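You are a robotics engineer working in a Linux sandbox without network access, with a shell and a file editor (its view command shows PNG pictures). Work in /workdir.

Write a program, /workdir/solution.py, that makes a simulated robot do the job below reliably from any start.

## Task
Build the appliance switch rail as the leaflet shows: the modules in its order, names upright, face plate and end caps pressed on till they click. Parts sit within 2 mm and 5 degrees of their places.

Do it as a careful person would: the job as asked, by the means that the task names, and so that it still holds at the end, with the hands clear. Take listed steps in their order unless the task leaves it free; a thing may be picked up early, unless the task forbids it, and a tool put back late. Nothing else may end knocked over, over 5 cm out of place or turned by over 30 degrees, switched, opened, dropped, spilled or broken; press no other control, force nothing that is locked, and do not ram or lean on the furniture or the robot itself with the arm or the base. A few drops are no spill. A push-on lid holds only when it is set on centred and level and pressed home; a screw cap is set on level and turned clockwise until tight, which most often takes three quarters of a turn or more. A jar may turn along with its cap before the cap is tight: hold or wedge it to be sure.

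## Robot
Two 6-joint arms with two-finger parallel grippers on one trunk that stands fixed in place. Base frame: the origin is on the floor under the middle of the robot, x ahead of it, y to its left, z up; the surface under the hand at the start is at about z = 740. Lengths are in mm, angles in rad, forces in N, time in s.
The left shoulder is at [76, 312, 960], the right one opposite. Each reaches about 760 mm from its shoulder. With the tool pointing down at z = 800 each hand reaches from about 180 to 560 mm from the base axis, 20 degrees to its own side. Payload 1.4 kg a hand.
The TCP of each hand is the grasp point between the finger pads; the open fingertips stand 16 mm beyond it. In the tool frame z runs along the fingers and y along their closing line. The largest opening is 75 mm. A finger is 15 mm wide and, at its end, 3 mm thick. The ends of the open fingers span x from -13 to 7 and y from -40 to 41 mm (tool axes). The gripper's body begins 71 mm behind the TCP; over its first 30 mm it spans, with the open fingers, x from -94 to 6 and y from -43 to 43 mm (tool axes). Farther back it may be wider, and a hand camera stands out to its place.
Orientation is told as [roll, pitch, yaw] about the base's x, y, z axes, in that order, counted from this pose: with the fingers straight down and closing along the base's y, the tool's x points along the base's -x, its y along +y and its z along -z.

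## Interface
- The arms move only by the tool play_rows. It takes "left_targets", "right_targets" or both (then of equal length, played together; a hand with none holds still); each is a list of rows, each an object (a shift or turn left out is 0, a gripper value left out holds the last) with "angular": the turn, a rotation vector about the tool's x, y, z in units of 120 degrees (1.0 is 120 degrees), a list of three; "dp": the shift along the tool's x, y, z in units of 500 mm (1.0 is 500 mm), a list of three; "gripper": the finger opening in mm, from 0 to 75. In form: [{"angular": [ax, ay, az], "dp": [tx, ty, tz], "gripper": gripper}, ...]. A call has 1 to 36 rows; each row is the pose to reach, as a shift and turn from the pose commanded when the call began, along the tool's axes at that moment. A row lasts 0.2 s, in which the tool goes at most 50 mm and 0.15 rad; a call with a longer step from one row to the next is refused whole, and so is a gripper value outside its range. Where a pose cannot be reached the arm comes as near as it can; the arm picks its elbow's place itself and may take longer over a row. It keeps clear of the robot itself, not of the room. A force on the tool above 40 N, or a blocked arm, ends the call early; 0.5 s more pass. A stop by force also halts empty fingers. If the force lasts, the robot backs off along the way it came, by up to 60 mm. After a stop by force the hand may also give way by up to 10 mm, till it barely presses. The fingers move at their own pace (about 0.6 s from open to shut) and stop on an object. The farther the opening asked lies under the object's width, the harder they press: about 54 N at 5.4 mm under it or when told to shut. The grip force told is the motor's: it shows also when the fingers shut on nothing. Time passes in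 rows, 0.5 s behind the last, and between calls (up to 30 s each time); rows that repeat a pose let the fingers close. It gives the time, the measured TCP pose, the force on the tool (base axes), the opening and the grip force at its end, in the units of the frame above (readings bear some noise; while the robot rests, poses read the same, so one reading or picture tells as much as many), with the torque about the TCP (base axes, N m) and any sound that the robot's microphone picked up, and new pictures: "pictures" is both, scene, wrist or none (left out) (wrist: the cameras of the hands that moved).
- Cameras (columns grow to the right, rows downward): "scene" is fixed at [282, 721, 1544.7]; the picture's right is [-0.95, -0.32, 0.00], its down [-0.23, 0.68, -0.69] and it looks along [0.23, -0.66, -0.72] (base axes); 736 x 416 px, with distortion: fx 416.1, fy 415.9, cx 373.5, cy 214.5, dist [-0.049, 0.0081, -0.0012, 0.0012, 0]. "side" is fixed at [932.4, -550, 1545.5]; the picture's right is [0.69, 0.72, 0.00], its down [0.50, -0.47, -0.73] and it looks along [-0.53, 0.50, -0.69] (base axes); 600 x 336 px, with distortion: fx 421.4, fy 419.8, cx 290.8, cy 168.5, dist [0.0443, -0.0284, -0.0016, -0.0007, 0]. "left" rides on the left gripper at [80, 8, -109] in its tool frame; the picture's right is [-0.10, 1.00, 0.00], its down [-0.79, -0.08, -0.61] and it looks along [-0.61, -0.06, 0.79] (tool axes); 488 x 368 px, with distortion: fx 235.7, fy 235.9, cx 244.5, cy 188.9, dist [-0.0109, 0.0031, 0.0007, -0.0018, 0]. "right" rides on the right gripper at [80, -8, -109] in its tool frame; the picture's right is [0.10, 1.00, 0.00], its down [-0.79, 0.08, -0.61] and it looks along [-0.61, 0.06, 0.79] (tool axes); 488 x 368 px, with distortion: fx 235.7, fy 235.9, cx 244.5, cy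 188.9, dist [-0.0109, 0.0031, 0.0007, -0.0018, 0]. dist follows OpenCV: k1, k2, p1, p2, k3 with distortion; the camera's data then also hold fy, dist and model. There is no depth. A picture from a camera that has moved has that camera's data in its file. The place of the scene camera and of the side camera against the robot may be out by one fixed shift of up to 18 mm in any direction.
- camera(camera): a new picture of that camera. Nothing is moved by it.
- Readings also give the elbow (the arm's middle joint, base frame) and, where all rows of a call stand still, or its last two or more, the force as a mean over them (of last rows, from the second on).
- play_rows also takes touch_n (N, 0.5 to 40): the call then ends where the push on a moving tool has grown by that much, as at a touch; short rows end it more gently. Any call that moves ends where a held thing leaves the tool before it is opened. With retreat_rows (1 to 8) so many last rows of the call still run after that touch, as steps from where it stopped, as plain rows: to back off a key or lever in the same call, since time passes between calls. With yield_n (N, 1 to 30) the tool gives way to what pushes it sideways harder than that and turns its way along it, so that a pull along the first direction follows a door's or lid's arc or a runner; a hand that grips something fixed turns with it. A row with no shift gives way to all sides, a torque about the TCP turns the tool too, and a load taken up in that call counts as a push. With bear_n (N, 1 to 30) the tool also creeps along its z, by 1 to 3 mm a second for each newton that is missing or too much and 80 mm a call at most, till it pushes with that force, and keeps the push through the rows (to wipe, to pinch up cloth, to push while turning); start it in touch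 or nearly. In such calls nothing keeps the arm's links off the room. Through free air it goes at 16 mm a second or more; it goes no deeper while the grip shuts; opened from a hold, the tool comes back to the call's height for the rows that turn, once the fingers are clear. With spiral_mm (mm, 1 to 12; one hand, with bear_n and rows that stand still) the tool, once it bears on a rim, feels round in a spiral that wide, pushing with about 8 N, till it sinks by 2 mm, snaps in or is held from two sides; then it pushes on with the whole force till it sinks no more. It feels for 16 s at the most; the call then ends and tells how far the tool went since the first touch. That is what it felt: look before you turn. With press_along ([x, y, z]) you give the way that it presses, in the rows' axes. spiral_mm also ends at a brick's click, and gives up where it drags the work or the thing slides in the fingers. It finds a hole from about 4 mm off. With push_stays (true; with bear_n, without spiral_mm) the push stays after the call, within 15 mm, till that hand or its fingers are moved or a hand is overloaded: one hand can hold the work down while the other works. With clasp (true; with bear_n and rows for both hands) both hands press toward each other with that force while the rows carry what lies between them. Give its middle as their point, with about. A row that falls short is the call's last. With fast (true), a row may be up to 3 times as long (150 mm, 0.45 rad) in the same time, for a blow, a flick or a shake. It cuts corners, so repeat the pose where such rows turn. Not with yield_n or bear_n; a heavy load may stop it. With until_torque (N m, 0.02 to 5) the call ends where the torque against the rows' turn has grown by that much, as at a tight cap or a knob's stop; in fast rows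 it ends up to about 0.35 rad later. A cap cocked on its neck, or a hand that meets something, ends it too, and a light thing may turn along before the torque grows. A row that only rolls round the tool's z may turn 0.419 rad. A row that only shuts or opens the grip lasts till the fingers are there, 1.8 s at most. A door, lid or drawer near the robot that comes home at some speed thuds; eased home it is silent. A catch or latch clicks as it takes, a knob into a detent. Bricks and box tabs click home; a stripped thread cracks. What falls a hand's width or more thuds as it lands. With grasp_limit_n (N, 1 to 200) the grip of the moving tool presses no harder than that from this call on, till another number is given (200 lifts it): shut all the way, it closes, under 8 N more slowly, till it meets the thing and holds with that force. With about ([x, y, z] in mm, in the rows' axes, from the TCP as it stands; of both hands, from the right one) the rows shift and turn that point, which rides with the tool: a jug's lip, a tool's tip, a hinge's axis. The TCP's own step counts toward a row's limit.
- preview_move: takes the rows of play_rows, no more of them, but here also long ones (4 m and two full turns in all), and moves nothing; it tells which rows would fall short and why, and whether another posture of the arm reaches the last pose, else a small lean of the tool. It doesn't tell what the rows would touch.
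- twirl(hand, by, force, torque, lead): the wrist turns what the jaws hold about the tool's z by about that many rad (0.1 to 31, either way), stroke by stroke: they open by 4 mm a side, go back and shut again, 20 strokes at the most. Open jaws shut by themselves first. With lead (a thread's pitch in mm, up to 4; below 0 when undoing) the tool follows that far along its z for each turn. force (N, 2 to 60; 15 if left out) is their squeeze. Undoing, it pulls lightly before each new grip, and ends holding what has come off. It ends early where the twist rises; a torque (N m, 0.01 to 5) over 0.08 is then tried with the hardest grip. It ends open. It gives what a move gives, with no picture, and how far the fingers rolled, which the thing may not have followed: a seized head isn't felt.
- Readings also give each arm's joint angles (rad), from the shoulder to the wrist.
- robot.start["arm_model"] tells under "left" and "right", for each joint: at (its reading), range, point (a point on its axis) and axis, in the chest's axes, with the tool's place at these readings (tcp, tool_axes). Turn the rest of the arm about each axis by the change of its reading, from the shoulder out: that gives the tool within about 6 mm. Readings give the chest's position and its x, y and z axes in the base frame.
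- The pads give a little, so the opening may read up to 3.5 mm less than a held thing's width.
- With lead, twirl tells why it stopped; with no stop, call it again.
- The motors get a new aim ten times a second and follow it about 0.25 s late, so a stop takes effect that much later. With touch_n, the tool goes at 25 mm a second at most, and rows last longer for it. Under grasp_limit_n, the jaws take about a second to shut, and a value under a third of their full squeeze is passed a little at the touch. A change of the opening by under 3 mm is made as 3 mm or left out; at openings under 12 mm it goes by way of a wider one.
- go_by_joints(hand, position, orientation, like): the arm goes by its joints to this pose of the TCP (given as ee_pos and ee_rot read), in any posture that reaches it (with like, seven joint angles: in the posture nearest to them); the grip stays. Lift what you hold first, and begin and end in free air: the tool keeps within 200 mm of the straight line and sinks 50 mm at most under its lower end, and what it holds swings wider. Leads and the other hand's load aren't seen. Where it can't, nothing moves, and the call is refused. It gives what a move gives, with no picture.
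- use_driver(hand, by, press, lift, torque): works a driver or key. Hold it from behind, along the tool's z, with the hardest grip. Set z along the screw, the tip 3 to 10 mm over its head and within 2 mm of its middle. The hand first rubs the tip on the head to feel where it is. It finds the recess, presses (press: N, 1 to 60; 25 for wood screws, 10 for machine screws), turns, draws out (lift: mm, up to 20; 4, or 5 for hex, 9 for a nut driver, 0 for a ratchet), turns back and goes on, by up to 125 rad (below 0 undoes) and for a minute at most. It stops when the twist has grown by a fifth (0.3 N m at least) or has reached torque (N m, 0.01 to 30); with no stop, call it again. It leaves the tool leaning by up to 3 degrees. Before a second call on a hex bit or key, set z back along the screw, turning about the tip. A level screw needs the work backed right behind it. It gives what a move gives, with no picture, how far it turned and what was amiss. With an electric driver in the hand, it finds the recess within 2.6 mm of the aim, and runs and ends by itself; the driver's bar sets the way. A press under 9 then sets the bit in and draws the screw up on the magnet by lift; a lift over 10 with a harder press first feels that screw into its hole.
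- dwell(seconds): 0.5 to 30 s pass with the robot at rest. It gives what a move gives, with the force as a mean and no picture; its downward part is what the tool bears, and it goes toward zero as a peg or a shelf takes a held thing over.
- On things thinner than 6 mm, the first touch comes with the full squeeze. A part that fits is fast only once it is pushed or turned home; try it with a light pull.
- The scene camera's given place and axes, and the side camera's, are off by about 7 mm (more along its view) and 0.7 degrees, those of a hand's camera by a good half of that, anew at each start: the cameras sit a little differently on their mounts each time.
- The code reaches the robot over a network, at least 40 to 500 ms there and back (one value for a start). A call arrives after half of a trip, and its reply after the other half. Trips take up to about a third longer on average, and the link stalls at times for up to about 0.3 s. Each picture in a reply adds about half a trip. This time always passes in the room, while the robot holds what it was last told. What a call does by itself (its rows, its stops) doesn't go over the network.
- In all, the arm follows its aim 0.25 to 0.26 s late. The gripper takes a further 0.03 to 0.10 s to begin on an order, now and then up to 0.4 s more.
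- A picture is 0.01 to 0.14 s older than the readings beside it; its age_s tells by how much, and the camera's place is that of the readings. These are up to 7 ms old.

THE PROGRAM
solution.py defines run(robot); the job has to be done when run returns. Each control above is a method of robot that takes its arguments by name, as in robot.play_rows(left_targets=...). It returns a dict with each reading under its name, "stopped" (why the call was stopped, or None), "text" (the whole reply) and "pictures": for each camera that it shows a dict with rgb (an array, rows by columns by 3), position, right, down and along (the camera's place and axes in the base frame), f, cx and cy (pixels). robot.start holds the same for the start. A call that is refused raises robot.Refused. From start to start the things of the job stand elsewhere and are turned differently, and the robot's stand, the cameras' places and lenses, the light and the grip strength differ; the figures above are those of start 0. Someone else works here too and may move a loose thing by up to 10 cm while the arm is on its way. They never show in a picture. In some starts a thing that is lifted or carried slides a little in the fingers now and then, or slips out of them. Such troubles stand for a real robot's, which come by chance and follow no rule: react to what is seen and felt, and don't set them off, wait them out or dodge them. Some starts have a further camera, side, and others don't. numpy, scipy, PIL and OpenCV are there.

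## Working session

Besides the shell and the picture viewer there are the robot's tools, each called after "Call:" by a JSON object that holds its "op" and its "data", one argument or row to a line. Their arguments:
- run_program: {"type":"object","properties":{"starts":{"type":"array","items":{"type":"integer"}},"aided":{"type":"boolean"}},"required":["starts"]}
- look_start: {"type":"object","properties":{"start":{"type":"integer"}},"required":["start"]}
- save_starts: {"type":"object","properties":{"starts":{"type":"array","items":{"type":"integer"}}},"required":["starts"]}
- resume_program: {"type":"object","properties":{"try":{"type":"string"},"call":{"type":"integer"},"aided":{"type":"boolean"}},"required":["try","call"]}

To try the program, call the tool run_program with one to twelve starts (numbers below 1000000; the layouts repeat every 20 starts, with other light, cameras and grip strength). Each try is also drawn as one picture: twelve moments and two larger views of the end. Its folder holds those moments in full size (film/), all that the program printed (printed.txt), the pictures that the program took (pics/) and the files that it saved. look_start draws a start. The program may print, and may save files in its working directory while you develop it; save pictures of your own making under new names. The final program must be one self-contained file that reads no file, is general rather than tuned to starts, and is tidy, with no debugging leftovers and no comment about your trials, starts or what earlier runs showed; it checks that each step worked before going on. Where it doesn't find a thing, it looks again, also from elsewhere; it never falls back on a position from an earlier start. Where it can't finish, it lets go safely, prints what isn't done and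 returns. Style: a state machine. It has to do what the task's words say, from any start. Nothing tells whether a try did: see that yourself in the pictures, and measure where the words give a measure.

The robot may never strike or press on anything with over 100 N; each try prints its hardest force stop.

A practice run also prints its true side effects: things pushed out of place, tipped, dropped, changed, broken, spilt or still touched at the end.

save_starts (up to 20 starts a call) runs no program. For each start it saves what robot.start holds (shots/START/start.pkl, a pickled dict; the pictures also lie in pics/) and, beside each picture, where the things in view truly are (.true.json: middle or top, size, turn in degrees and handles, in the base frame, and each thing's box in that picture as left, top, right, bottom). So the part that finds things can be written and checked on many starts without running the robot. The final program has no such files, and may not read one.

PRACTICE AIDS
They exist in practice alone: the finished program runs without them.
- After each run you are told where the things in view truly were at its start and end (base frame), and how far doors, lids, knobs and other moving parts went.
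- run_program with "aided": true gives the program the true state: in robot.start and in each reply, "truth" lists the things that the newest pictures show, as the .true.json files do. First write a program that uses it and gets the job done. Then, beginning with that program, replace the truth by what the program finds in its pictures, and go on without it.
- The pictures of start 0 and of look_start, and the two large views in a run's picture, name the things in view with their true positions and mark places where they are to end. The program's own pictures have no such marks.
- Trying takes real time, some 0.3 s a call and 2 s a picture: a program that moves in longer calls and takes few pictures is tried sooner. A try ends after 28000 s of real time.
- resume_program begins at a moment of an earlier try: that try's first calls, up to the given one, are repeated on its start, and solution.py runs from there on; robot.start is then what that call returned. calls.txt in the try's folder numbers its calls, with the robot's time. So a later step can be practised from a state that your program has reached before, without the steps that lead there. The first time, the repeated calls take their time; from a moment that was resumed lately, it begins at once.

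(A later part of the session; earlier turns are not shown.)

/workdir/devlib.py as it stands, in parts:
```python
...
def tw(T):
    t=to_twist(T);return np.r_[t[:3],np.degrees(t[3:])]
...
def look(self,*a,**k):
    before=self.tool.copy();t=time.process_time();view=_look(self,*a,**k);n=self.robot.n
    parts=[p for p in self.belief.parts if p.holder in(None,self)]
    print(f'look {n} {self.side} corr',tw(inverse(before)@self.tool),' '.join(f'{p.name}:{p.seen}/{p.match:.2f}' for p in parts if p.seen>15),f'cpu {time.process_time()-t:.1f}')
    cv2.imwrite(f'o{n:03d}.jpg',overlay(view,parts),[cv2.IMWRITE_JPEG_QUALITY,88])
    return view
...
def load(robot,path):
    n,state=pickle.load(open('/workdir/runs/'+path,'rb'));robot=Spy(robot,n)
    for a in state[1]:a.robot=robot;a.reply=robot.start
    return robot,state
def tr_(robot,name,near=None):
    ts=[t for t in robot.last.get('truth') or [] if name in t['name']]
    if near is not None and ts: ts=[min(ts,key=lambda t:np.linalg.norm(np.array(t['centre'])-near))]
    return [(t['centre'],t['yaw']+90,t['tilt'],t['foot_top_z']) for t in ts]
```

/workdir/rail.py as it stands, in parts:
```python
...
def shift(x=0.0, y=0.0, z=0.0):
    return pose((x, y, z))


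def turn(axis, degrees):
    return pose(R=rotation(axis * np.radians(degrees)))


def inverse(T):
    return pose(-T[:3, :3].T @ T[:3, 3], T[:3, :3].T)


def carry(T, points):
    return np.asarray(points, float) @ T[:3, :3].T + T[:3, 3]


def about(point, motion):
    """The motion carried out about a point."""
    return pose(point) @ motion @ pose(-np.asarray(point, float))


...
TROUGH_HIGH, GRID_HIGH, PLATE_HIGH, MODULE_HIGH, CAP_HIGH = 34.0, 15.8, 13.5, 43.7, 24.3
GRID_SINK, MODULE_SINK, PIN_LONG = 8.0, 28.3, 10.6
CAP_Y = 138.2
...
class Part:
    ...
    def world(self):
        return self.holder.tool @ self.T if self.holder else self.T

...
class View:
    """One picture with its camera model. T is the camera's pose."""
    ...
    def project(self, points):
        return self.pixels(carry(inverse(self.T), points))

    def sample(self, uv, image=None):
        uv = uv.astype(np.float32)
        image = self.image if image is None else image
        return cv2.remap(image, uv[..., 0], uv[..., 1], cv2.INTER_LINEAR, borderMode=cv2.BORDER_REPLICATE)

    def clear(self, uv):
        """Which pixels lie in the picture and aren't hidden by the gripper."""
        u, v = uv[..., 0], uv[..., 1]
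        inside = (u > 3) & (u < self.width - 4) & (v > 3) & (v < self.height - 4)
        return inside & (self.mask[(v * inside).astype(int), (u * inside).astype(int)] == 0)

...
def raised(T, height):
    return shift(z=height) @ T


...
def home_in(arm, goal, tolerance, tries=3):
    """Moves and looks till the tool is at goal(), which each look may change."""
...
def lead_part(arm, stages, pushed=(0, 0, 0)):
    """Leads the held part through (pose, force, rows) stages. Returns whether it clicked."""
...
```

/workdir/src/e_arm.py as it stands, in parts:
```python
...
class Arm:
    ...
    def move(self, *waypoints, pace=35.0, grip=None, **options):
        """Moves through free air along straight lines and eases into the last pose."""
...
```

Call:
{"op": "resume_program", "data": {
  "try": "runs/013_start1",
  "call": 235,
  "aided": true
}}

```text
start 1: the program ran to its end; ended at 536 s after 41 calls; force stops 0; side effects: rail end0 is still touched; picture: runs/014_start1/film.png
truly, at the start (base frame, mm): module grid middle [571.0, 45.0, 768.0], turned -90.0 degrees; red hob module middle [493.0, -225.0, 774.0], turned -90.0 degrees; white fuse module middle [493.0, 250.0, 774.0], turned -90.0 degrees; blue fridge module middle [568.0, 415.0, 774.0], turned -90.0 degrees; white fuse module middle [493.0, 380.0, 774.0], turned -90.0 degrees; yellow hood module middle [493.0, 315.0, 774.0], turned -90.0 degrees; white fuse module middle [568.0, -325.0, 774.0], turned -90.0 degrees; green washer module middle [493.0, -160.0, 774.0], turned -90.0 degrees; white fuse module middle [493.0, -290.0, 774.0], turned -90.0 degrees; face plate middle [656.0, 45.0, 767.0], turned -90.0 degrees; end cap middle [493.0, 445.0, 766.0], turned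 -90.0 degrees; end cap middle [493.0, -355.0, 766.0], turned -90.0 degrees; aluminium trough middle [484.0, 56.0, 769.0], turned -90.0 degrees; switch kit board middle [568.0, 45.0, 751.0], turned -90.0 degrees
truly, at the end (base frame, mm): module grid middle [485.0, 46.0, 786.0], turned -90.0 degrees; red hob module middle [484.0, 144.0, 788.0], turned -90.0 degrees; white fuse module middle [484.0, 116.0, 788.0], turned -90.0 degrees; blue fridge module middle [484.0, 88.0, 788.0], turned -90.0 degrees; white fuse module middle [484.0, 60.0, 788.0], turned -90.0 degrees; yellow hood module middle [484.0, 32.0, 788.0], turned -90.0 degrees; white fuse module middle [484.0, -52.0, 788.0], turned -90.0 degrees; green washer module middle [484.0, -24.0, 788.0], turned -90.0 degrees; white fuse module middle [484.0, 4.0, 788.0], turned -90.0 degrees; face plate middle [484.0, 46.0, 793.0], turned -90.0 degrees; end cap middle [484.0, 184.0, 790.0], turned -91.0 degrees; end cap middle [493.0, -355.0, 766.0], turned -90.0 degrees; aluminium trough middle [484.0, 56.0, 769.0], turned -90.0 degrees; switch kit board middle [568.0, 45.0, 751.0], turned -90.0 degrees; switch rail leaflet middle [813.0, -9.0, 873.0], turned -89.0 degrees
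plate:133/0.95 red:52/0.96 fuse1:46/1.00 blue:46/1.00 fuse2:44/1.00 capL:75/0.91 cpu 0.2
== down [-5.1  1.   9.6 -0.1  0.6  0. ] F [-1.6 -0.4  5.3] [([479.0, 185.0, 799.0], 0.0, 2, [785.0, 812.0])]
look 260 left corr [-0.5 -0.1  0.4 -0.   0.  -0. ] board:55/0.85 trough:69/0.78 plate:168/0.96 red:52/0.92 fuse1:46/0.98 blue:46/0.98 fuse2:44/1.00 capL:75/0.84 cpu 0.2
look 262 left corr [ 0.3 -0.   0.9 -0.   0.1 -0. ] board:57/0.82 trough:69/0.75 plate:181/0.96 red:52/0.94 fuse1:46/0.89 blue:46/0.98 fuse2:44/1.00 capL:75/0.93 cpu 0.2
look 264 left corr [-0.3 -0.3  0.3  0.   0.   0. ] board:56/0.82 trough:73/0.81 plate:185/0.92 red:50/0.88 fuse1:46/0.93 blue:46/1.00 fuse2:44/1.00 yellow:16/1.00 capL:75/0.96 cpu 0.2
== hover 0 0 [-0.3 -0.5 13.4 -0.2  0.1  0.1] F [-0.3 -0.8 -0.7] [([484.0, 184.0, 802.0], -1.0, 1, [789.0, 815.0])]
look 266 left corr [-0.4  0.4 -1.2 -0.  -0.2  0.1] board:54/0.83 trough:50/0.68 plate:157/0.98 red:52/0.96 fuse1:46/0.80 blue:44/1.00 capL:75/0.99 cpu 0.2
== down [-0.4 -0.4  1.6 -0.1  0.1 -0.4] F [-0.2  0.4  3.1] [([484.0, 184.0, 791.0], -1.0, 1, [778.0, 804.0])]
CHECKPOINT e after call 266
False
look 268 left corr [ 0.7 -0.6 -0.2  0.1  0.  -0.1] board:53/0.85 trough:50/0.66 plate:146/0.99 red:52/0.94 fuse1:46/0.87 blue:44/1.00 capL:75/0.96 cpu 0.2
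== 6 [-0.4 -0.6  1.1  0.1 -0.  -0.1] F [ 0.7 -1.5  7.8] [([484.0, 184.0, 790.0], -1.0, 1, [777.0, 803.0])]
   [call 269 ] heard: snap
True
look 270 left corr [ 0.6  0.6 -0.5 -0.  -0.  -0. ] board:54/0.83 trough:49/0.53 plate:154/0.96 red:52/0.88 fuse1:46/0.83 blue:44/1.00 capL:75/0.95 cpu 0.4
== 10 [-0.1  0.1  0.2  0.1  0.  -0.3] F [-0.6 -1.7 10.4] [([484.0, 184.0, 790.0], -1.0, 1, [777.0, 802.0])]
False
look 272 left corr [ 0.7 -0.3  0.   0.1  0.  -0. ] board:54/0.83 trough:49/0.69 plate:152/0.99 red:52/0.94 fuse1:46/0.80 blue:44/1.00 capL:75/0.97 cpu 0.2
== 14 [-0.1  0.1 -0.   0.2 -0.1 -0.4] F [ 2.  -2.  15.3] [([484.0, 184.0, 790.0], -1.0, 1, [777.0, 802.0])]
False
look 274 left corr [ 0.1 -0.1 -0.4  0.  -0.  -0. ] board:53/0.87 trough:49/0.80 plate:150/0.97 red:52/0.92 fuse1:46/0.83 blue:44/1.00 capL:75/0.97 cpu 0.2
== 18 [-0.2  0.3 -0.   0.3  0.1 -0.5] F [ 0.8 -1.2 17.9] [([484.0, 184.0, 790.0], -1.0, 1, [777.0, 802.0])]
False
look 276 left corr [-0.6 -0.4 -0.7  0.   0.1 -0.1] board:53/0.87 trough:49/0.78 plate:172/0.97 red:52/0.92 fuse1:46/0.85 blue:44/1.00 capL:40/0.97 cpu 0.2
== bear [-0.2 -0.  -0.3  0.4  0.2 -0.6] F [-2.4  0.9 25.5] [([484.0, 184.0, 790.0], -1.0, 1, [777.0, 802.0])]
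```

```bash
cd /workdir; grep -v '^look' runs/014_start1/printed.txt | cut -c1-200
```

```text
== hover 1.5 0 [ 3.6 -0.5 14.7  0.1 -0.4 -0.1] F [1.1 0.4 0.1] [([488.0, 184.0, 804.0], -1.0, 1, [791.0, 817.0])]
== down [-0.4 -0.5  1.7 -0.2  0.5 -0. ] F [-0.3  0.6  3. ] [([484.0, 184.0, 791.0], 0.0, 2, [778.0, 804.0])]
== hover 0 1.5 [-0.1  1.2 13.2  0.2 -0.2  0.1] F [ 2.  -0.4 -0.9] [([484.0, 186.0, 802.0], 0.0, 1, [789.0, 815.0])]
== down [-1.7  1.9  9.4  0.1  0.3  0.1] F [-0.1 -0.1  4.7] [([483.0, 186.0, 799.0], 0.0, 1, [786.0, 812.0])]
== hover -2.5 0 [-2.8 -0.1 12.5  0.1 -0.1 -0.3] F [1.1 0.1 0.8] [([482.0, 184.0, 801.0], -1.0, 1, [788.0, 814.0])]
== down [-5.1  1.   9.6 -0.1  0.6  0. ] F [-1.6 -0.4  5.3] [([479.0, 185.0, 799.0], 0.0, 2, [785.0, 812.0])]
== hover 0 0 [-0.3 -0.5 13.4 -0.2  0.1  0.1] F [-0.3 -0.8 -0.7] [([484.0, 184.0, 802.0], -1.0, 1, [789.0, 815.0])]
== down [-0.4 -0.4  1.6 -0.1  0.1 -0.4] F [-0.2  0.4  3.1] [([484.0, 184.0, 791.0], -1.0, 1, [778.0, 804.0])]
CHECKPOINT e after call 266
False
== 6 [-0.4 -0.6  1.1  0.1 -0.  -0.1] F [ 0.7 -1.5  7.8] [([484.0, 184.0, 790.0], -1.0, 1, [777.0, 803.0])]
   [call 269 ] heard: snap
True
== 10 [-0.1  0.1  0.2  0.1  0.  -0.3] F [-0.6 -1.7 10.4] [([484.0, 184.0, 790.0], -1.0, 1, [777.0, 802.0])]
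False
== 14 [-0.1  0.1 -0.   0.2 -0.1 -0.4] F [ 2.  -2.  15.3] [([484.0, 184.0, 790.0], -1.0, 1, [777.0, 802.0])]
False
== 18 [-0.2  0.3 -0.   0.3  0.1 -0.5] F [ 0.8 -1.2 17.9] [([484.0, 184.0, 790.0], -1.0, 1, [777.0, 802.0])]
False
== bear [-0.2 -0.  -0.3  0.4  0.2 -0.6] F [-2.4  0.9 25.5] [([484.0, 184.0, 790.0], -1.0, 1, [777.0, 802.0])]
```

```bash
cd /workdir; cat > solution.py <<'EOF'
import sys;sys.path.insert(0,'/workdir')
from devlib import *
def run(robot):
    robot,(B,A,P)=load(robot,'013_start1/ck_d.pkl');L,R=A
    tr,cap=P['trough'],P['capL']
    seat=lambda:tr.T@shift(0,CAP_Y,TROUGH_HIGH-PIN_LONG)
    def show(k): print('==',k,tw(inverse(seat())@cap.world),'pin',carry(inverse(seat())@cap.world,(-14,0,0))-(-14,0,PIN_LONG),'F',L.force,tr_(robot,'cap',cap.world[:3,3]))
    c=np.array([-17.5,0,0])
    for x,y in[(0,0),(0,1.5),(-1.5,-1),(1.5,1),(0,2.5),(0,-1.5)]:
        at=lambda back,z,roll:seat()@shift(x+back,y+.5,PIN_LONG+z)@about(c,turn(Y,-roll))
        L.move(at(2.5,8,16)@inverse(cap.T),pace=14)
        home_in(L,lambda:at(2.5,3,16)@inverse(cap.T),1.2);show(f'hover {x} {y}')
        lead_part(L,[(at(2.5,-2,16),-Z,4),(at(2.5,-2,16),-Z,1)]);L.look(touching=True);show('down')
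        lead_part(L,[(at(0,-3,16),-2*Z-2.5*X,5),(at(0,-3,16),-2*Z-2.5*X,1)],-Z);L.look(touching=True);show('push')
        lead_part(L,[(at(0,-4,8),-2*Z-1.5*X,3),(at(0,-5,0),-2*Z-.5*X,3),(at(0,-9,0),-3*Z,3),(at(0,-9,0),-3*Z,1)],-2*Z-2.5*X);L.look(touching=True);show('level')
        lead_part(L,[(cap.world,0*Z,2),(raised(cap.world,16),0*Z,5)],-3*Z)
EOF
```

```text
(no output)
```

Call:
{"op": "resume_program", "data": {
  "try": "runs/013_start1",
  "call": 235,
  "aided": true
}}

```text
start 1: the program ran to its end; ended at 606 s after 80 calls; force stops 0; side effects: rail end0 is still touched; picture: runs/015_start1/film.png
truly, at the start (base frame, mm): module grid middle [571.0, 45.0, 768.0], turned -90.0 degrees; red hob module middle [493.0, -225.0, 774.0], turned -90.0 degrees; white fuse module middle [493.0, 250.0, 774.0], turned -90.0 degrees; blue fridge module middle [568.0, 415.0, 774.0], turned -90.0 degrees; white fuse module middle [493.0, 380.0, 774.0], turned -90.0 degrees; yellow hood module middle [493.0, 315.0, 774.0], turned -90.0 degrees; white fuse module middle [568.0, -325.0, 774.0], turned -90.0 degrees; green washer module middle [493.0, -160.0, 774.0], turned -90.0 degrees; white fuse module middle [493.0, -290.0, 774.0], turned -90.0 degrees; face plate middle [656.0, 45.0, 767.0], turned -90.0 degrees; end cap middle [493.0, 445.0, 766.0], turned -90.0 degrees; end cap middle [493.0, -355.0, 766.0], turned -90.0 degrees; aluminium trough middle [484.0, 56.0, 769.0], turned -90.0 degrees; switch kit board middle [568.0, 45.0, 751.0], turned -90.0 degrees
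truly, at the end (base frame, mm): module grid middle [484.0, 46.0, 786.0], turned -90.0 degrees; red hob module middle [484.0, 144.0, 788.0], turned -90.0 degrees; white fuse module middle [484.0, 116.0, 788.0], turned -90.0 degrees; blue fridge module middle [484.0, 88.0, 788.0], turned -90.0 degrees; white fuse module middle [484.0, 60.0, 788.0], turned -90.0 degrees; yellow hood module middle [484.0, 32.0, 788.0], turned -90.0 degrees; white fuse module middle [484.0, -52.0, 788.0], turned -90.0 degrees; green washer module middle [484.0, -24.0, 788.0], turned -90.0 degrees; white fuse module middle [484.0, 4.0, 788.0], turned -90.0 degrees; face plate middle [484.0, 45.0, 793.0], turned -90.0 degrees; end cap middle [487.0, 181.0, 814.0], turned -89.0 degrees; end cap middle [493.0, -355.0, 766.0], turned -90.0 degrees; aluminium trough middle [484.0, 56.0, 769.0], turned -90.0 degrees; switch kit board middle [568.0, 45.0, 751.0], turned -90.0 degrees; switch rail leaflet middle [813.0, -9.0, 873.0], turned -89.0 degrees
cpu 0.2
== down [  0.2   3.2  14.1   0.1 -15.9  -0. ] pin [ 0.8  3.2 -0.3] F [-1.4 -0.3  2.1] [([480.0, 187.0, 802.0], -1.0, 16, [783.0, 822.0])]
look 298 left corr [ 1.1 -0.2 -0.1 -0.1  0.1 -0. ] board:100/0.90 trough:66/0.89 plate:209/0.93 red:51/0.84 fuse1:47/0.77 blue:47/0.96 fuse2:45/1.00 yellow:26/0.96 capL:75/0.88 cpu 0.3
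== push [ -0.4   2.7  13.7  -0.2 -16.2  -0.1] pin [ 0.2  2.7 -0.8] F [ 2.8 -0.4  5.6] [([479.0, 187.0, 802.0], -1.0, 16, [782.0, 822.0])]
look 300 left corr [ 0.  -0.6 -0.5 -0.  -0.1 -0.1] board:55/0.84 trough:53/0.77 plate:155/0.96 red:52/0.92 fuse1:46/1.00 blue:44/1.00 fuse2:44/1.00 capL:75/0.89 cpu 0.2
== level [-1.5  3.4  9.7  0.  -0.4  0.3] pin [-1.5  3.3 -1. ] F [-2.   0.   7.1] [([482.0, 187.0, 798.0], 0.0, 2, [786.0, 811.0])]
look 304 left corr [-0.5  1.   0.4 -0.  -0.1  0.1] board:102/0.89 trough:91/0.77 plate:217/0.93 red:33/0.91 fuse1:47/0.85 blue:47/0.91 fuse2:46/1.00 yellow:44/0.98 fuse4:20/0.95 capL:75/0.91 cpu 0.3
look 306 left corr [-0.4 -0.  -0.2 -0.  -0.   0. ] board:102/0.89 trough:91/0.79 plate:217/0.93 red:33/0.91 fuse1:47/0.85 blue:47/0.91 fuse2:46/1.00 yellow:44/0.98 fuse4:20/1.00 capL:75/0.92 cpu 0.3
look 308 left corr [-0.3 -0.3  0.1  0.   0.   0. ] board:103/0.88 trough:91/0.85 plate:219/0.92 red:33/0.91 fuse1:47/0.83 blue:47/0.91 fuse2:46/1.00 yellow:45/0.93 fuse4:22/1.00 capL:75/0.91 cpu 0.2
== hover 0 -1.5 [  1.7  -2.5  21.6  -0.  -16.   -0.1] pin [ 2.3 -2.5  7.1] F [-1.2  1.2  6.4] [([482.0, 182.0, 810.0], -1.0, 16, [790.0, 830.0])]
look 310 left corr [ 0.   0.1 -0.3 -0.  -0.1  0. ] board:102/0.90 trough:92/0.77 plate:225/0.92 red:34/0.88 fuse1:47/0.85 blue:47/0.85 fuse2:45/1.00 yellow:44/1.00 fuse4:27/0.96 capL:74/0.91 cpu 0.3
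== down [  3.3  -2.6  21.5  -0.8 -16.4   0.3] pin [ 3.8 -2.8  6.9] F [-2.   0.6 11.8] [([483.0, 182.0, 810.0], 0.0, 17, [789.0, 830.0])]
look 312 left corr [ 1.4 -0.5 -0.2  0.1  0.2  0. ] board:100/0.90 trough:93/0.85 plate:226/0.92 red:33/0.88 fuse1:50/0.88 blue:47/0.91 fuse2:45/1.00 yellow:45/0.98 fuse4:27/0.96 capL:74/0.91 cpu 0.2
== push [  4.4  -3.3  21.6  -0.8 -17.4   0.3] pin [ 5.1 -3.4  6.8] F [ 1.   0.6 12. ] [([484.0, 181.0, 810.0], -1.0, 18, [790.0, 831.0])]
look 314 left corr [-0.5 -0.5 -0.2 -0.1 -0.1 -0.1] board:56/0.80 trough:85/0.81 plate:164/0.87 red:48/0.96 fuse1:46/0.98 blue:46/0.98 fuse2:44/1.00 yellow:44/1.00 capL:74/0.82 cpu 0.2
== level [ 2.5 -3.  14.  -1.3 -1.   0.8] pin [ 2.5 -3.2  3.1] F [-2.6  0.4 11.4] [([486.0, 181.0, 803.0], 1.0, 4, [789.0, 816.0])]
```

```bash
cd /workdir; grep -v '^look' runs/015_start1/printed.txt | cut -c1-200
```

```text
== hover 0 0 [  1.7   1.2  17.8   0.3 -16.    0.2] pin [2.3 1.2 3.3] F [ 0.4  0.2 -1.2] [([482.0, 186.0, 806.0], 0.0, 15, [787.0, 825.0])]
== down [  0.1  -0.2  11.8  -0.1 -15.6  -0.1] pin [ 0.6 -0.2 -2.6] F [-1.  -1.1  1.5] [([481.0, 184.0, 800.0], -1.0, 15, [781.0, 820.0])]
== push [ -0.   -0.4  11.3  -0.2 -16.    0.1] pin [ 0.5 -0.5 -3.1] F [3.7 0.2 0.2] [([480.0, 184.0, 800.0], -1.0, 16, [780.0, 819.0])]
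== level [-0.6 -0.   1.9 -0.3  0.2 -0.1] pin [-0.6  0.  -8.6] F [-2.  -0.2  4.2] [([483.0, 184.0, 791.0], -1.0, 2, [778.0, 804.0])]
== hover 0 1.5 [  2.3   1.5  18.5  -0.2 -16.    0.1] pin [2.8 1.5 4.1] F [-0.3 -0.3 -0.9] [([482.0, 186.0, 807.0], -1.0, 16, [787.0, 826.0])]
== down [  1.3   2.4  14.1   0.4 -16.   -0.2] pin [ 1.8  2.4 -0.4] F [-1.2 -0.9  2.8] [([481.0, 186.0, 802.0], -1.0, 16, [783.0, 822.0])]
== push [ -0.9   0.8  13.2  -0.2 -16.1  -0.1] pin [-0.4  0.8 -1.3] F [ 3.  -1.2  2. ] [([479.0, 185.0, 801.0], -1.0, 16, [782.0, 821.0])]
== level [-0.4 -0.2  1.8 -0.4 -0.1 -0.2] pin [-0.4 -0.2 -8.9] F [ 1.  -0.4  6.1] [([483.0, 184.0, 791.0], 0.0, 2, [778.0, 804.0])]
== hover -1.5 -1 [  0.8  -1.3  19.1   0.2 -16.2   0.1] pin [ 1.3 -1.3  4.6] F [0.9 0.1 0.4] [([480.0, 183.0, 807.0], -1.0, 16, [787.0, 827.0])]
== down [ -0.6   0.6  13.1  -0.  -15.9   0.1] pin [-0.1  0.6 -1.3] F [-0.8 -0.4  0.5] [([479.0, 185.0, 801.0], -1.0, 16, [782.0, 821.0])]
== push [ -0.3   0.2  12.4  -0.  -16.2   0. ] pin [ 0.3  0.2 -2.1] F [5.  0.2 0.8] [([479.0, 184.0, 801.0], -1.0, 16, [781.0, 820.0])]
== level [-0.4 -0.2  1.8  0.1 -0.6  0.1] pin [-0.4 -0.2 -8.9] F [-2.2 -0.2  3.9] [([483.0, 184.0, 791.0], 0.0, 1, [778.0, 804.0])]
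== hover 1.5 1 [  3.8   1.8  18.1   0.2 -16.2   0.1] pin [4.4 1.8 3.6] F [ 0.8 -0.5 -0.4] [([484.0, 186.0, 806.0], -1.0, 16, [786.0, 826.0])]
== down [  2.    2.6  13.9   0.1 -15.8   0.1] pin [ 2.5  2.6 -0.5] F [-1.2 -0.1  3.5] [([482.0, 187.0, 802.0], 0.0, 16, [783.0, 822.0])]
== push [ -0.3   0.1  12.1  -0.2 -15.9  -0.1] pin [ 0.3  0.1 -2.3] F [ 3.9 -0.4  2.1] [([479.0, 185.0, 801.0], -1.0, 16, [781.0, 820.0])]
== level [-0.4  0.1  2.  -0.2 -0.1 -0. ] pin [-0.4  0.1 -8.6] F [-1.8 -0.5  3.2] [([483.0, 184.0, 791.0], 0.0, 2, [778.0, 804.0])]
== hover 0 2.5 [  2.5   2.7  18.5  -0.2 -16.1   0. ] pin [3.1 2.7 4. ] F [-0.8  1.2  0.7] [([482.0, 187.0, 807.0], -1.0, 16, [787.0, 827.0])]
== down [  0.2   3.2  14.1   0.1 -15.9  -0. ] pin [ 0.8  3.2 -0.3] F [-1.4 -0.3  2.1] [([480.0, 187.0, 802.0], -1.0, 16, [783.0, 822.0])]
== push [ -0.4   2.7  13.7  -0.2 -16.2  -0.1] pin [ 0.2  2.7 -0.8] F [ 2.8 -0.4  5.6] [([479.0, 187.0, 802.0], -1.0, 16, [782.0, 822.0])]
== level [-1.5  3.4  9.7  0.  -0.4  0.3] pin [-1.5  3.3 -1. ] F [-2.   0.   7.1] [([482.0, 187.0, 798.0], 0.0, 2, [786.0, 811.0])]
== hover 0 -1.5 [  1.7  -2.5  21.6  -0.  -16.   -0.1] pin [ 2.3 -2.5  7.1] F [-1.2  1.2  6.4] [([482.0, 182.0, 810.0], -1.0, 16, [790.0, 830.0])]
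== down [  3.3  -2.6  21.5  -0.8 -16.4   0.3] pin [ 3.8 -2.8  6.9] F [-2.   0.6 11.8] [([483.0, 182.0, 810.0], 0.0, 17, [789.0, 830.0])]
== push [  4.4  -3.3  21.6  -0.8 -17.4   0.3] pin [ 5.1 -3.4  6.8] F [ 1.   0.6 12. ] [([484.0, 181.0, 810.0], -1.0, 18, [790.0, 831.0])]
== level [ 2.5 -3.  14.  -1.3 -1.   0.8] pin [ 2.5 -3.2  3.1] F [-2.6  0.4 11.4] [([486.0, 181.0, 803.0], 1.0, 4, [789.0, 816.0])]
```

```bash
cd /workdir; python3 mont.py v/a.jpg 4 0.42 $(for i in $(seq 0 19); do echo shots/$i/pics/000_scene.png; done); cat mont.py; python3 - <<'EOF'
import pickle
for i in range(20):
    s=pickle.load(open(f'/workdir/shots/{i}/start.pkl','rb'));p=s['pictures']
    print(i,list(p),[round(v) for v in p['scene']['position']],[round(v,2) for v in p['scene']['along']],round(p['scene']['f']),p['scene']['rgb'].shape,s['left_ee_pos'],s['right_ee_pos'])
EOF
```

```text
import cv2,sys,glob,numpy as np
def mont(ims,out,cols=3,scale=1,labels=None):
    r=[]
    for i,im in enumerate(ims):
        im=cv2.resize(im,None,fx=scale,fy=scale,interpolation=cv2.INTER_CUBIC) if scale!=1 else im.copy()
        if labels: cv2.putText(im,str(labels[i]),(4,16),0,0.5,(0,255,255),1)
        r.append(im)
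    h=max(i.shape[0] for i in r);w=max(i.shape[1] for i in r)
    r=[cv2.copyMakeBorder(i,0,h-i.shape[0],0,w-i.shape[1],0) for i in r]
    while len(r)%cols:r.append(np.zeros_like(r[0]))
    cv2.imwrite(out,np.vstack([np.hstack(r[i:i+cols]) for i in range(0,len(r),cols)]),[cv2.IMWRITE_JPEG_QUALITY,92])
if __name__=='__main__':
    fs=sys.argv[4:]
    mont([cv2.imread(f) for f in fs],sys.argv[1],int(sys.argv[2]),float(sys.argv[3]),[f.split('/')[-1] for f in fs])
0 ['scene', 'right', 'left', 'side'] [282, 721, 1545] [np.float64(0.23), np.float64(-0.66), np.float64(-0.72)] 416 (416, 736, 3) [250.6, 483.2, 976.0] [273.9, -445.2, 1014.5]
1 ['scene', 'right', 'left', 'side'] [1021, 4, 1616] [np.float64(-0.6), np.float64(0.04), np.float64(-0.8)] 508 (416, 736, 3) [303.0, 140.7, 977.2] [312.6, -108.3, 977.4]
2 ['scene', 'right', 'left', 'side'] [288, -532, 1679] [np.float64(0.19), np.float64(0.55), np.float64(-0.81)] 408 (416, 736, 3) [303.9, 134.9, 977.7] [274.0, -445.8, 1013.2]
3 ['scene', 'right', 'left', 'side'] [1125, 332, 1546] [np.float64(-0.65), np.float64(-0.26), np.float64(-0.72)] 501 (416, 736, 3) [300.0, 143.8, 977.5] [274.4, -445.0, 974.4]
4 ['scene', 'right', 'left', 'side'] [1028, 15, 1626] [np.float64(-0.59), np.float64(0.03), np.float64(-0.81)] 484 (416, 736, 3) [333.4, 215.3, 998.4] [315.9, -110.8, 977.4]
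5 ['scene', 'right', 'left', 'side'] [302, -688, 1558] [np.float64(0.19), np.float64(0.68), np.float64(-0.7)] 436 (416, 736, 3) [249.4, 479.0, 974.8] [274.8, -445.2, 975.9]
6 ['scene', 'right', 'left', 'side'] [926, 528, 1524] [np.float64(-0.5), np.float64(-0.47), np.float64(-0.73)] 449 (416, 736, 3) [335.2, 206.1, 977.3] [311.4, -120.7, 978.0]
7 ['scene', 'right', 'left', 'side'] [289, 718, 1448] [np.float64(0.23), np.float64(-0.7), np.float64(-0.68)] 395 (416, 736, 3) [299.9, 145.4, 977.8] [309.0, -122.7, 977.3]
8 ['scene', 'right', 'left', 'side'] [1043, -258, 1551] [np.float64(-0.61), np.float64(0.32), np.float64(-0.73)] 522 (416, 736, 3) [301.1, 141.0, 977.7] [307.0, -130.7, 977.8]
9 ['scene', 'right', 'left', 'side'] [650, -786, 1405] [np.float64(-0.18), np.float64(0.8), np.float64(-0.58)] 478 (416, 736, 3) [296.5, 147.2, 977.6] [274.2, -444.9, 974.8]
10 ['scene', 'right', 'left', 'side'] [717, 570, 1652] [np.float64(-0.28), np.float64(-0.49), np.float64(-0.83)] 413 (416, 736, 3) [300.4, 143.4, 977.2] [274.2, -445.6, 1009.9]
11 ['scene', 'right', 'left', 'side'] [1100, 252, 1529] [np.float64(-0.64), np.float64(-0.2), np.float64(-0.74)] 500 (416, 736, 3) [308.3, 130.4, 977.3] [310.6, -124.7, 977.6]
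12 ['scene', 'right', 'left', 'side'] [1062, -126, 1570] [np.float64(-0.62), np.float64(0.18), np.float64(-0.76)] 483 (416, 736, 3) [304.5, 139.7, 977.6] [316.2, -103.8, 977.5]
13 ['scene', 'right', 'left', 'side'] [71, 926, 1780] [np.float64(0.34), np.float64(-0.64), np.float64(-0.69)] 542 (416, 736, 3) [245.2, 476.2, 1017.4] [275.1, -446.4, 1001.5]
14 ['scene', 'right', 'left', 'side'] [-130, 888, 2226] [np.float64(0.34), np.float64(-0.51), np.float64(-0.79)] 542 (416, 736, 3) [304.1, 135.0, 977.6] [274.4, -445.6, 1011.6]
15 ['scene', 'right', 'left', 'side'] [872, -279, 1646] [np.float64(-0.45), np.float64(0.32), np.float64(-0.83)] 459 (416, 736, 3) [303.3, 138.5, 977.6] [310.9, -121.1, 977.7]
16 ['scene', 'right', 'left', 'side'] [372, 796, 1361] [np.float64(0.16), np.float64(-0.78), np.float64(-0.6)] 415 (416, 736, 3) [297.5, 151.5, 1012.5] [311.1, -119.2, 977.8]
17 ['scene', 'right', 'left', 'side'] [1151, 275, 1549] [np.float64(-0.67), np.float64(-0.22), np.float64(-0.71)] 542 (416, 736, 3) [304.6, 137.1, 997.5] [274.1, -445.8, 1017.6]
18 ['scene', 'right', 'left', 'side'] [239, -652, 1965] [np.float64(0.21), np.float64(0.51), np.float64(-0.83)] 523 (416, 736, 3) [250.6, 478.4, 976.2] [315.2, -106.6, 977.6]
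19 ['scene', 'right', 'left', 'side'] [992, 238, 1617] [np.float64(-0.53), np.float64(-0.19), np.float64(-0.82)] 476 (416, 736, 3) [305.4, 132.6, 1015.7] [313.8, -116.9, 977.9]
```

View /workdir/v/a.jpg

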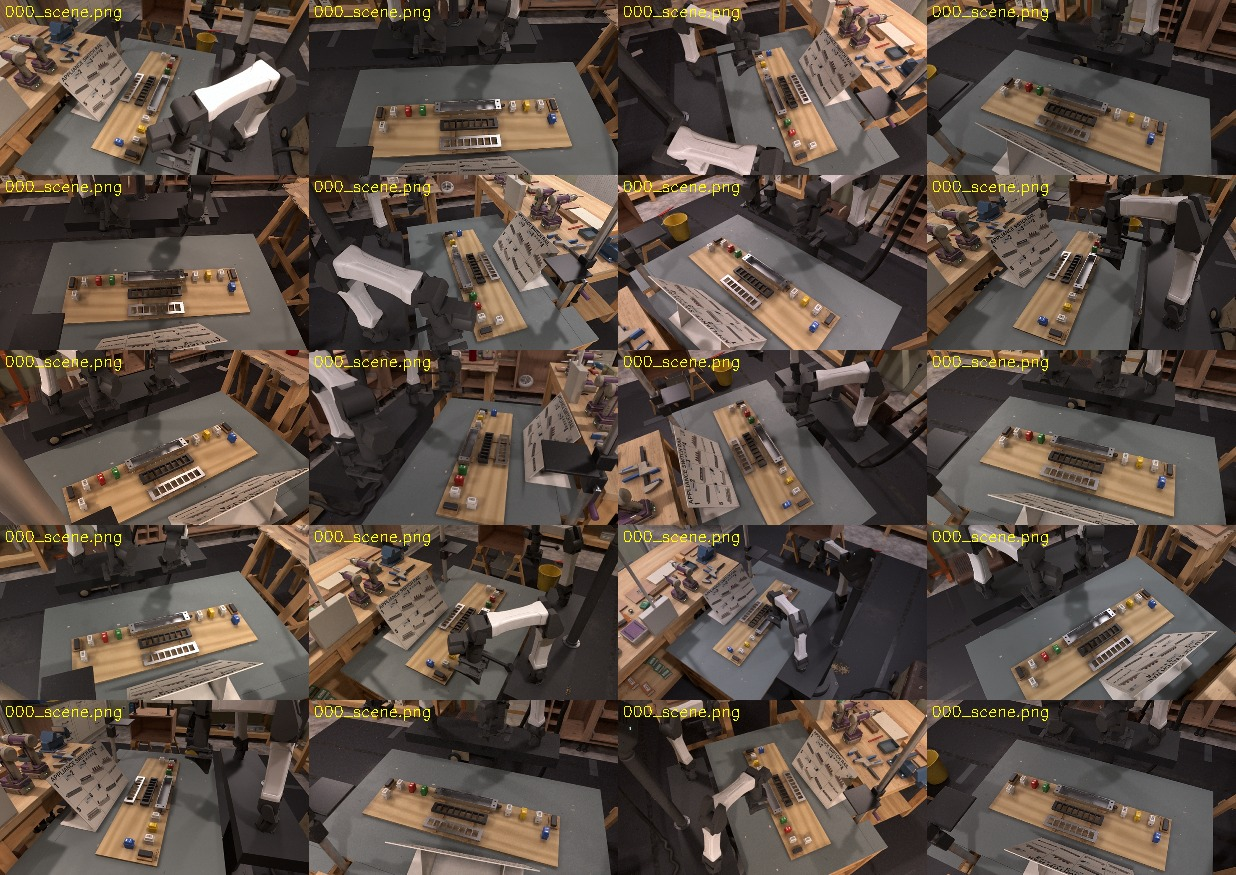

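```bash
cd /workdir; ls runs/003_start1/pics/*.png | wc -l; python3 mont.py v/a.jpg 6 0.42 $(ls runs/002_start1/pics/*.png | grep -v scene | grep -v side | head -24); ls runs/002_start1/pics/*.png | wc -l
```

```text
28
24
```

View /workdir/v/a.jpg

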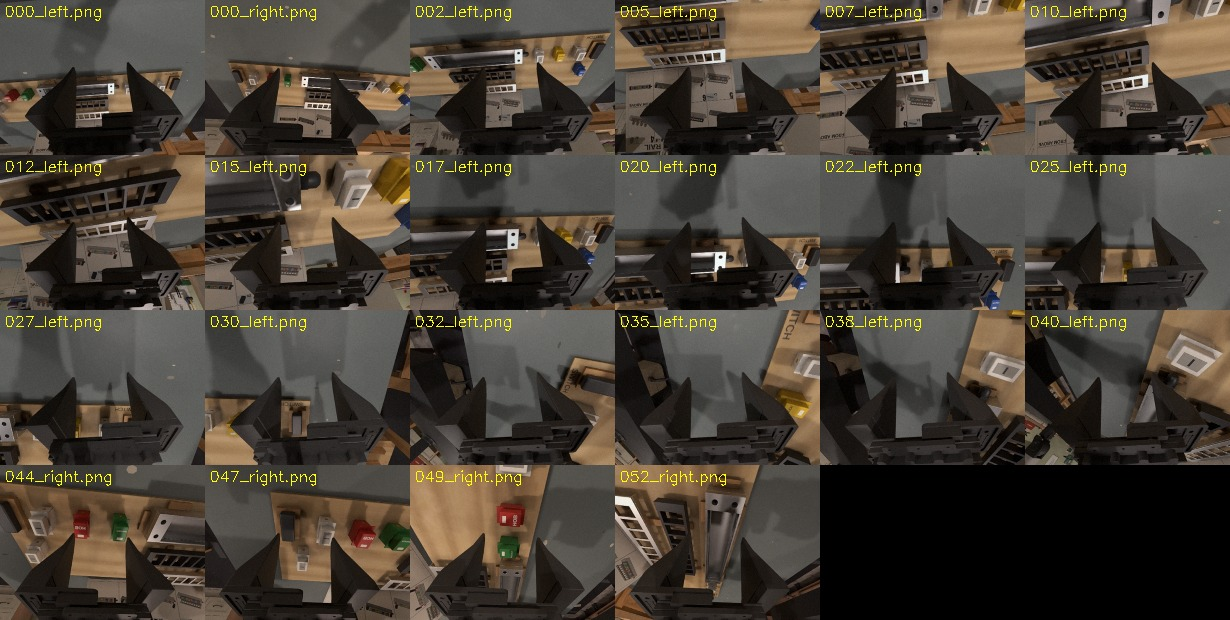

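```bash
cd /workdir; cat > t4.py <<'EOF'
from devlib import *
from mont import mont
def flatten(view, T, half, step, image=None):
    """The picture as seen square on to the xy plane of T: rows run along x, columns along y."""
    xs, ys = (np.arange(-h, h + 1e-6, step) for h in half)
    points = np.stack(np.broadcast_arrays(xs[:, None], ys[None], 0.0), -1)
    uv = view.project(carry(T, points))
    return view.sample(uv, image), view.clear(uv)
def woodiness(rgb):
    hue,sat,val=np.moveaxis(cv2.cvtColor(cv2.GaussianBlur(rgb.astype(np.float32)/255,(0,0),0.8),cv2.COLOR_RGB2HSV),2,0)
    return hue,sat,val
ims=[]
for i in range(20):
    s=pickle.load(open(f'shots/{i}/start.pkl','rb'))
    out=[]
    for c in('scene','side'):
        v=View(s['pictures'][c]);h,sa,va=woodiness(v.rgb)
        a=lambda im,T,half:flatten(v,T,half,5,im)[0]
        pc=lambda x:np.round(np.percentile(x,[20,50,80]),2)
        T=shift(630,330,752);T2=shift(385,0,740)
        out+=[pc(a(h,T,(40,60))),pc(a(sa,T,(40,60))),'|',pc(a(h,T2,(25,100))),pc(a(sa,T2,(25,100))),'||']
    np.set_printoptions(precision=2);print(i,*out)
EOF
python3 t4.py
```

```text
0 [30.4  30.8  31.12] [0.43 0.44 0.46] | [16.11 25.95 36.49] [0.06 0.09 0.15] || [29.5  29.72 29.98] [0.46 0.47 0.49] | [27.24 28.22 29.22] [0.12 0.13 0.13] ||
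1 [30.62 30.87 31.1 ] [0.41 0.43 0.44] | [53.24 63.38 73.33] [0.02 0.02 0.03] || [31.37 31.64 31.86] [0.41 0.43 0.45] | [42.4  51.93 61.13] [0.02 0.03 0.03] ||
2 [27.77 28.32 28.71] [0.42 0.45 0.46] | [ 9.15 14.48 21.21] [0.05 0.05 0.06] || [28.95 29.29 29.59] [0.42 0.44 0.46] | [21.83 23.72 26.18] [0.07 0.08 0.08] ||
3 [29.88 30.38 30.8 ] [0.4  0.42 0.44] | [138.99 171.51 202.94] [0.01 0.01 0.02] || [27.93 28.48 29.42] [0.4  0.42 0.43] | [ 35.9  307.84 335.79] [0.03 0.04 0.1 ] ||
4 [28.09 28.41 28.65] [0.45 0.47 0.49] | [26.42 27.81 29.68] [0.12 0.13 0.13] || [28.75 29.03 29.24] [0.44 0.45 0.47] | [10.92 16.71 22.56] [0.07 0.14 0.18] ||
5 [30.73 31.08 31.43] [0.39 0.41 0.43] | [ 18.14 192.19 217.82] [0.01 0.01 0.08] || [27.95 28.35 28.75] [0.43 0.45 0.46] | [17.56 21.78 24.  ] [0.08 0.08 0.09] ||
6 [26.88 27.35 27.84] [0.39 0.41 0.43] | [326.45 330.63 334.98] [0.04 0.04 0.05] || [27.04 27.39 27.7 ] [0.42 0.44 0.46] | [2.18 3.82 6.8 ] [0.07 0.07 0.08] ||
7 [30.09 30.52 30.82] [0.41 0.43 0.45] | [15.41 21.77 28.32] [0.02 0.03 0.03] || [29.33 29.75 30.12] [0.42 0.44 0.46] | [19.74 31.43 52.78] [0.02 0.02 0.03] ||
8 [29.02 29.29 29.51] [0.47 0.48 0.5 ] | [29.53 31.65 33.65] [0.13 0.14 0.14] || [31.68 32.05 32.47] [0.38 0.4  0.42] | [27.34 47.63 72.39] [0.02 0.02 0.05] ||
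9 [29.17 29.58 29.91] [0.42 0.44 0.46] | [ 22.    41.38 195.25] [0.01 0.02 0.02] || [31.09 31.58 31.95] [0.37 0.41 0.43] | [18.65 24.35 30.01] [0.02 0.02 0.03] ||
10 [28.44 28.73 29.07] [0.41 0.43 0.45] | [  5.6   11.5  160.43] [0.05 0.06 0.06] || [27.18 27.56 28.  ] [0.43 0.45 0.46] | [ 8.65 14.2  21.23] [0.09 0.14 0.19] ||
11 [31.18 31.52 31.89] [0.4  0.42 0.44] | [60.15 74.81 86.07] [0.02 0.02 0.03] || [30.92 31.32 31.82] [0.41 0.44 0.45] | [27.35 31.15 35.  ] [0.07 0.07 0.08] ||
12 [31.42 31.72 32.05] [0.41 0.42 0.44] | [28.44 61.18 71.19] [0.04 0.04 0.07] || [30.51 30.96 31.39] [0.45 0.46 0.48] | [38.64 43.07 47.4 ] [0.07 0.08 0.09] ||
13 [30.92 31.31 31.67] [0.44 0.46 0.48] | [20.57 22.48 24.28] [0.09 0.15 0.21] || [30.73 30.96 31.2 ] [0.47 0.49 0.51] | [35.57 37.24 38.74] [0.11 0.12 0.12] ||
14 [28.04 28.42 28.88] [0.34 0.35 0.37] | [226.29 229.87 234.65] [0.07 0.08 0.08] || [30.76 31.25 31.76] [0.34 0.37 0.39] | [208.01 211.7  215.52] [0.1  0.1  0.11] ||
15 [30.8  31.19 31.52] [0.36 0.38 0.4 ] | [203.15 207.5  212.32] [0.05 0.05 0.05] || [28.61 29.19 29.83] [0.38 0.4  0.42] | [ 21.23 278.37 341.69] [0.02 0.1  0.23] ||
16 [29.58 29.87 30.2 ] [0.43 0.45 0.47] | [25.31 28.69 31.46] [0.06 0.07 0.07] || [29.77 30.03 30.31] [0.47 0.48 0.5 ] | [31.23 34.43 37.05] [0.1  0.11 0.11] ||
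17 [28.87 29.38 29.96] [0.42 0.43 0.45] | [19.39 28.72 40.37] [0.03 0.04 0.05] || [31.92 32.32 32.64] [0.39 0.41 0.43] | [  6.33 182.14 192.55] [0.03 0.04 0.05] ||
18 [28.75 29.23 29.66] [0.47 0.49 0.51] | [17.75 24.09 32.58] [0.12 0.19 0.23] || [29.67 30.2  30.65] [0.43 0.45 0.46] | [13.14 17.65 27.54] [0.09 0.12 0.13] ||
19 [28.93 29.29 29.64] [0.4  0.42 0.44] | [ 26.28 103.84 322.23] [0.01 0.02 0.02] || [28.02 28.3  28.61] [0.42 0.44 0.45] | [  7.92 156.14 351.99] [0.12 0.14 0.16] ||
```

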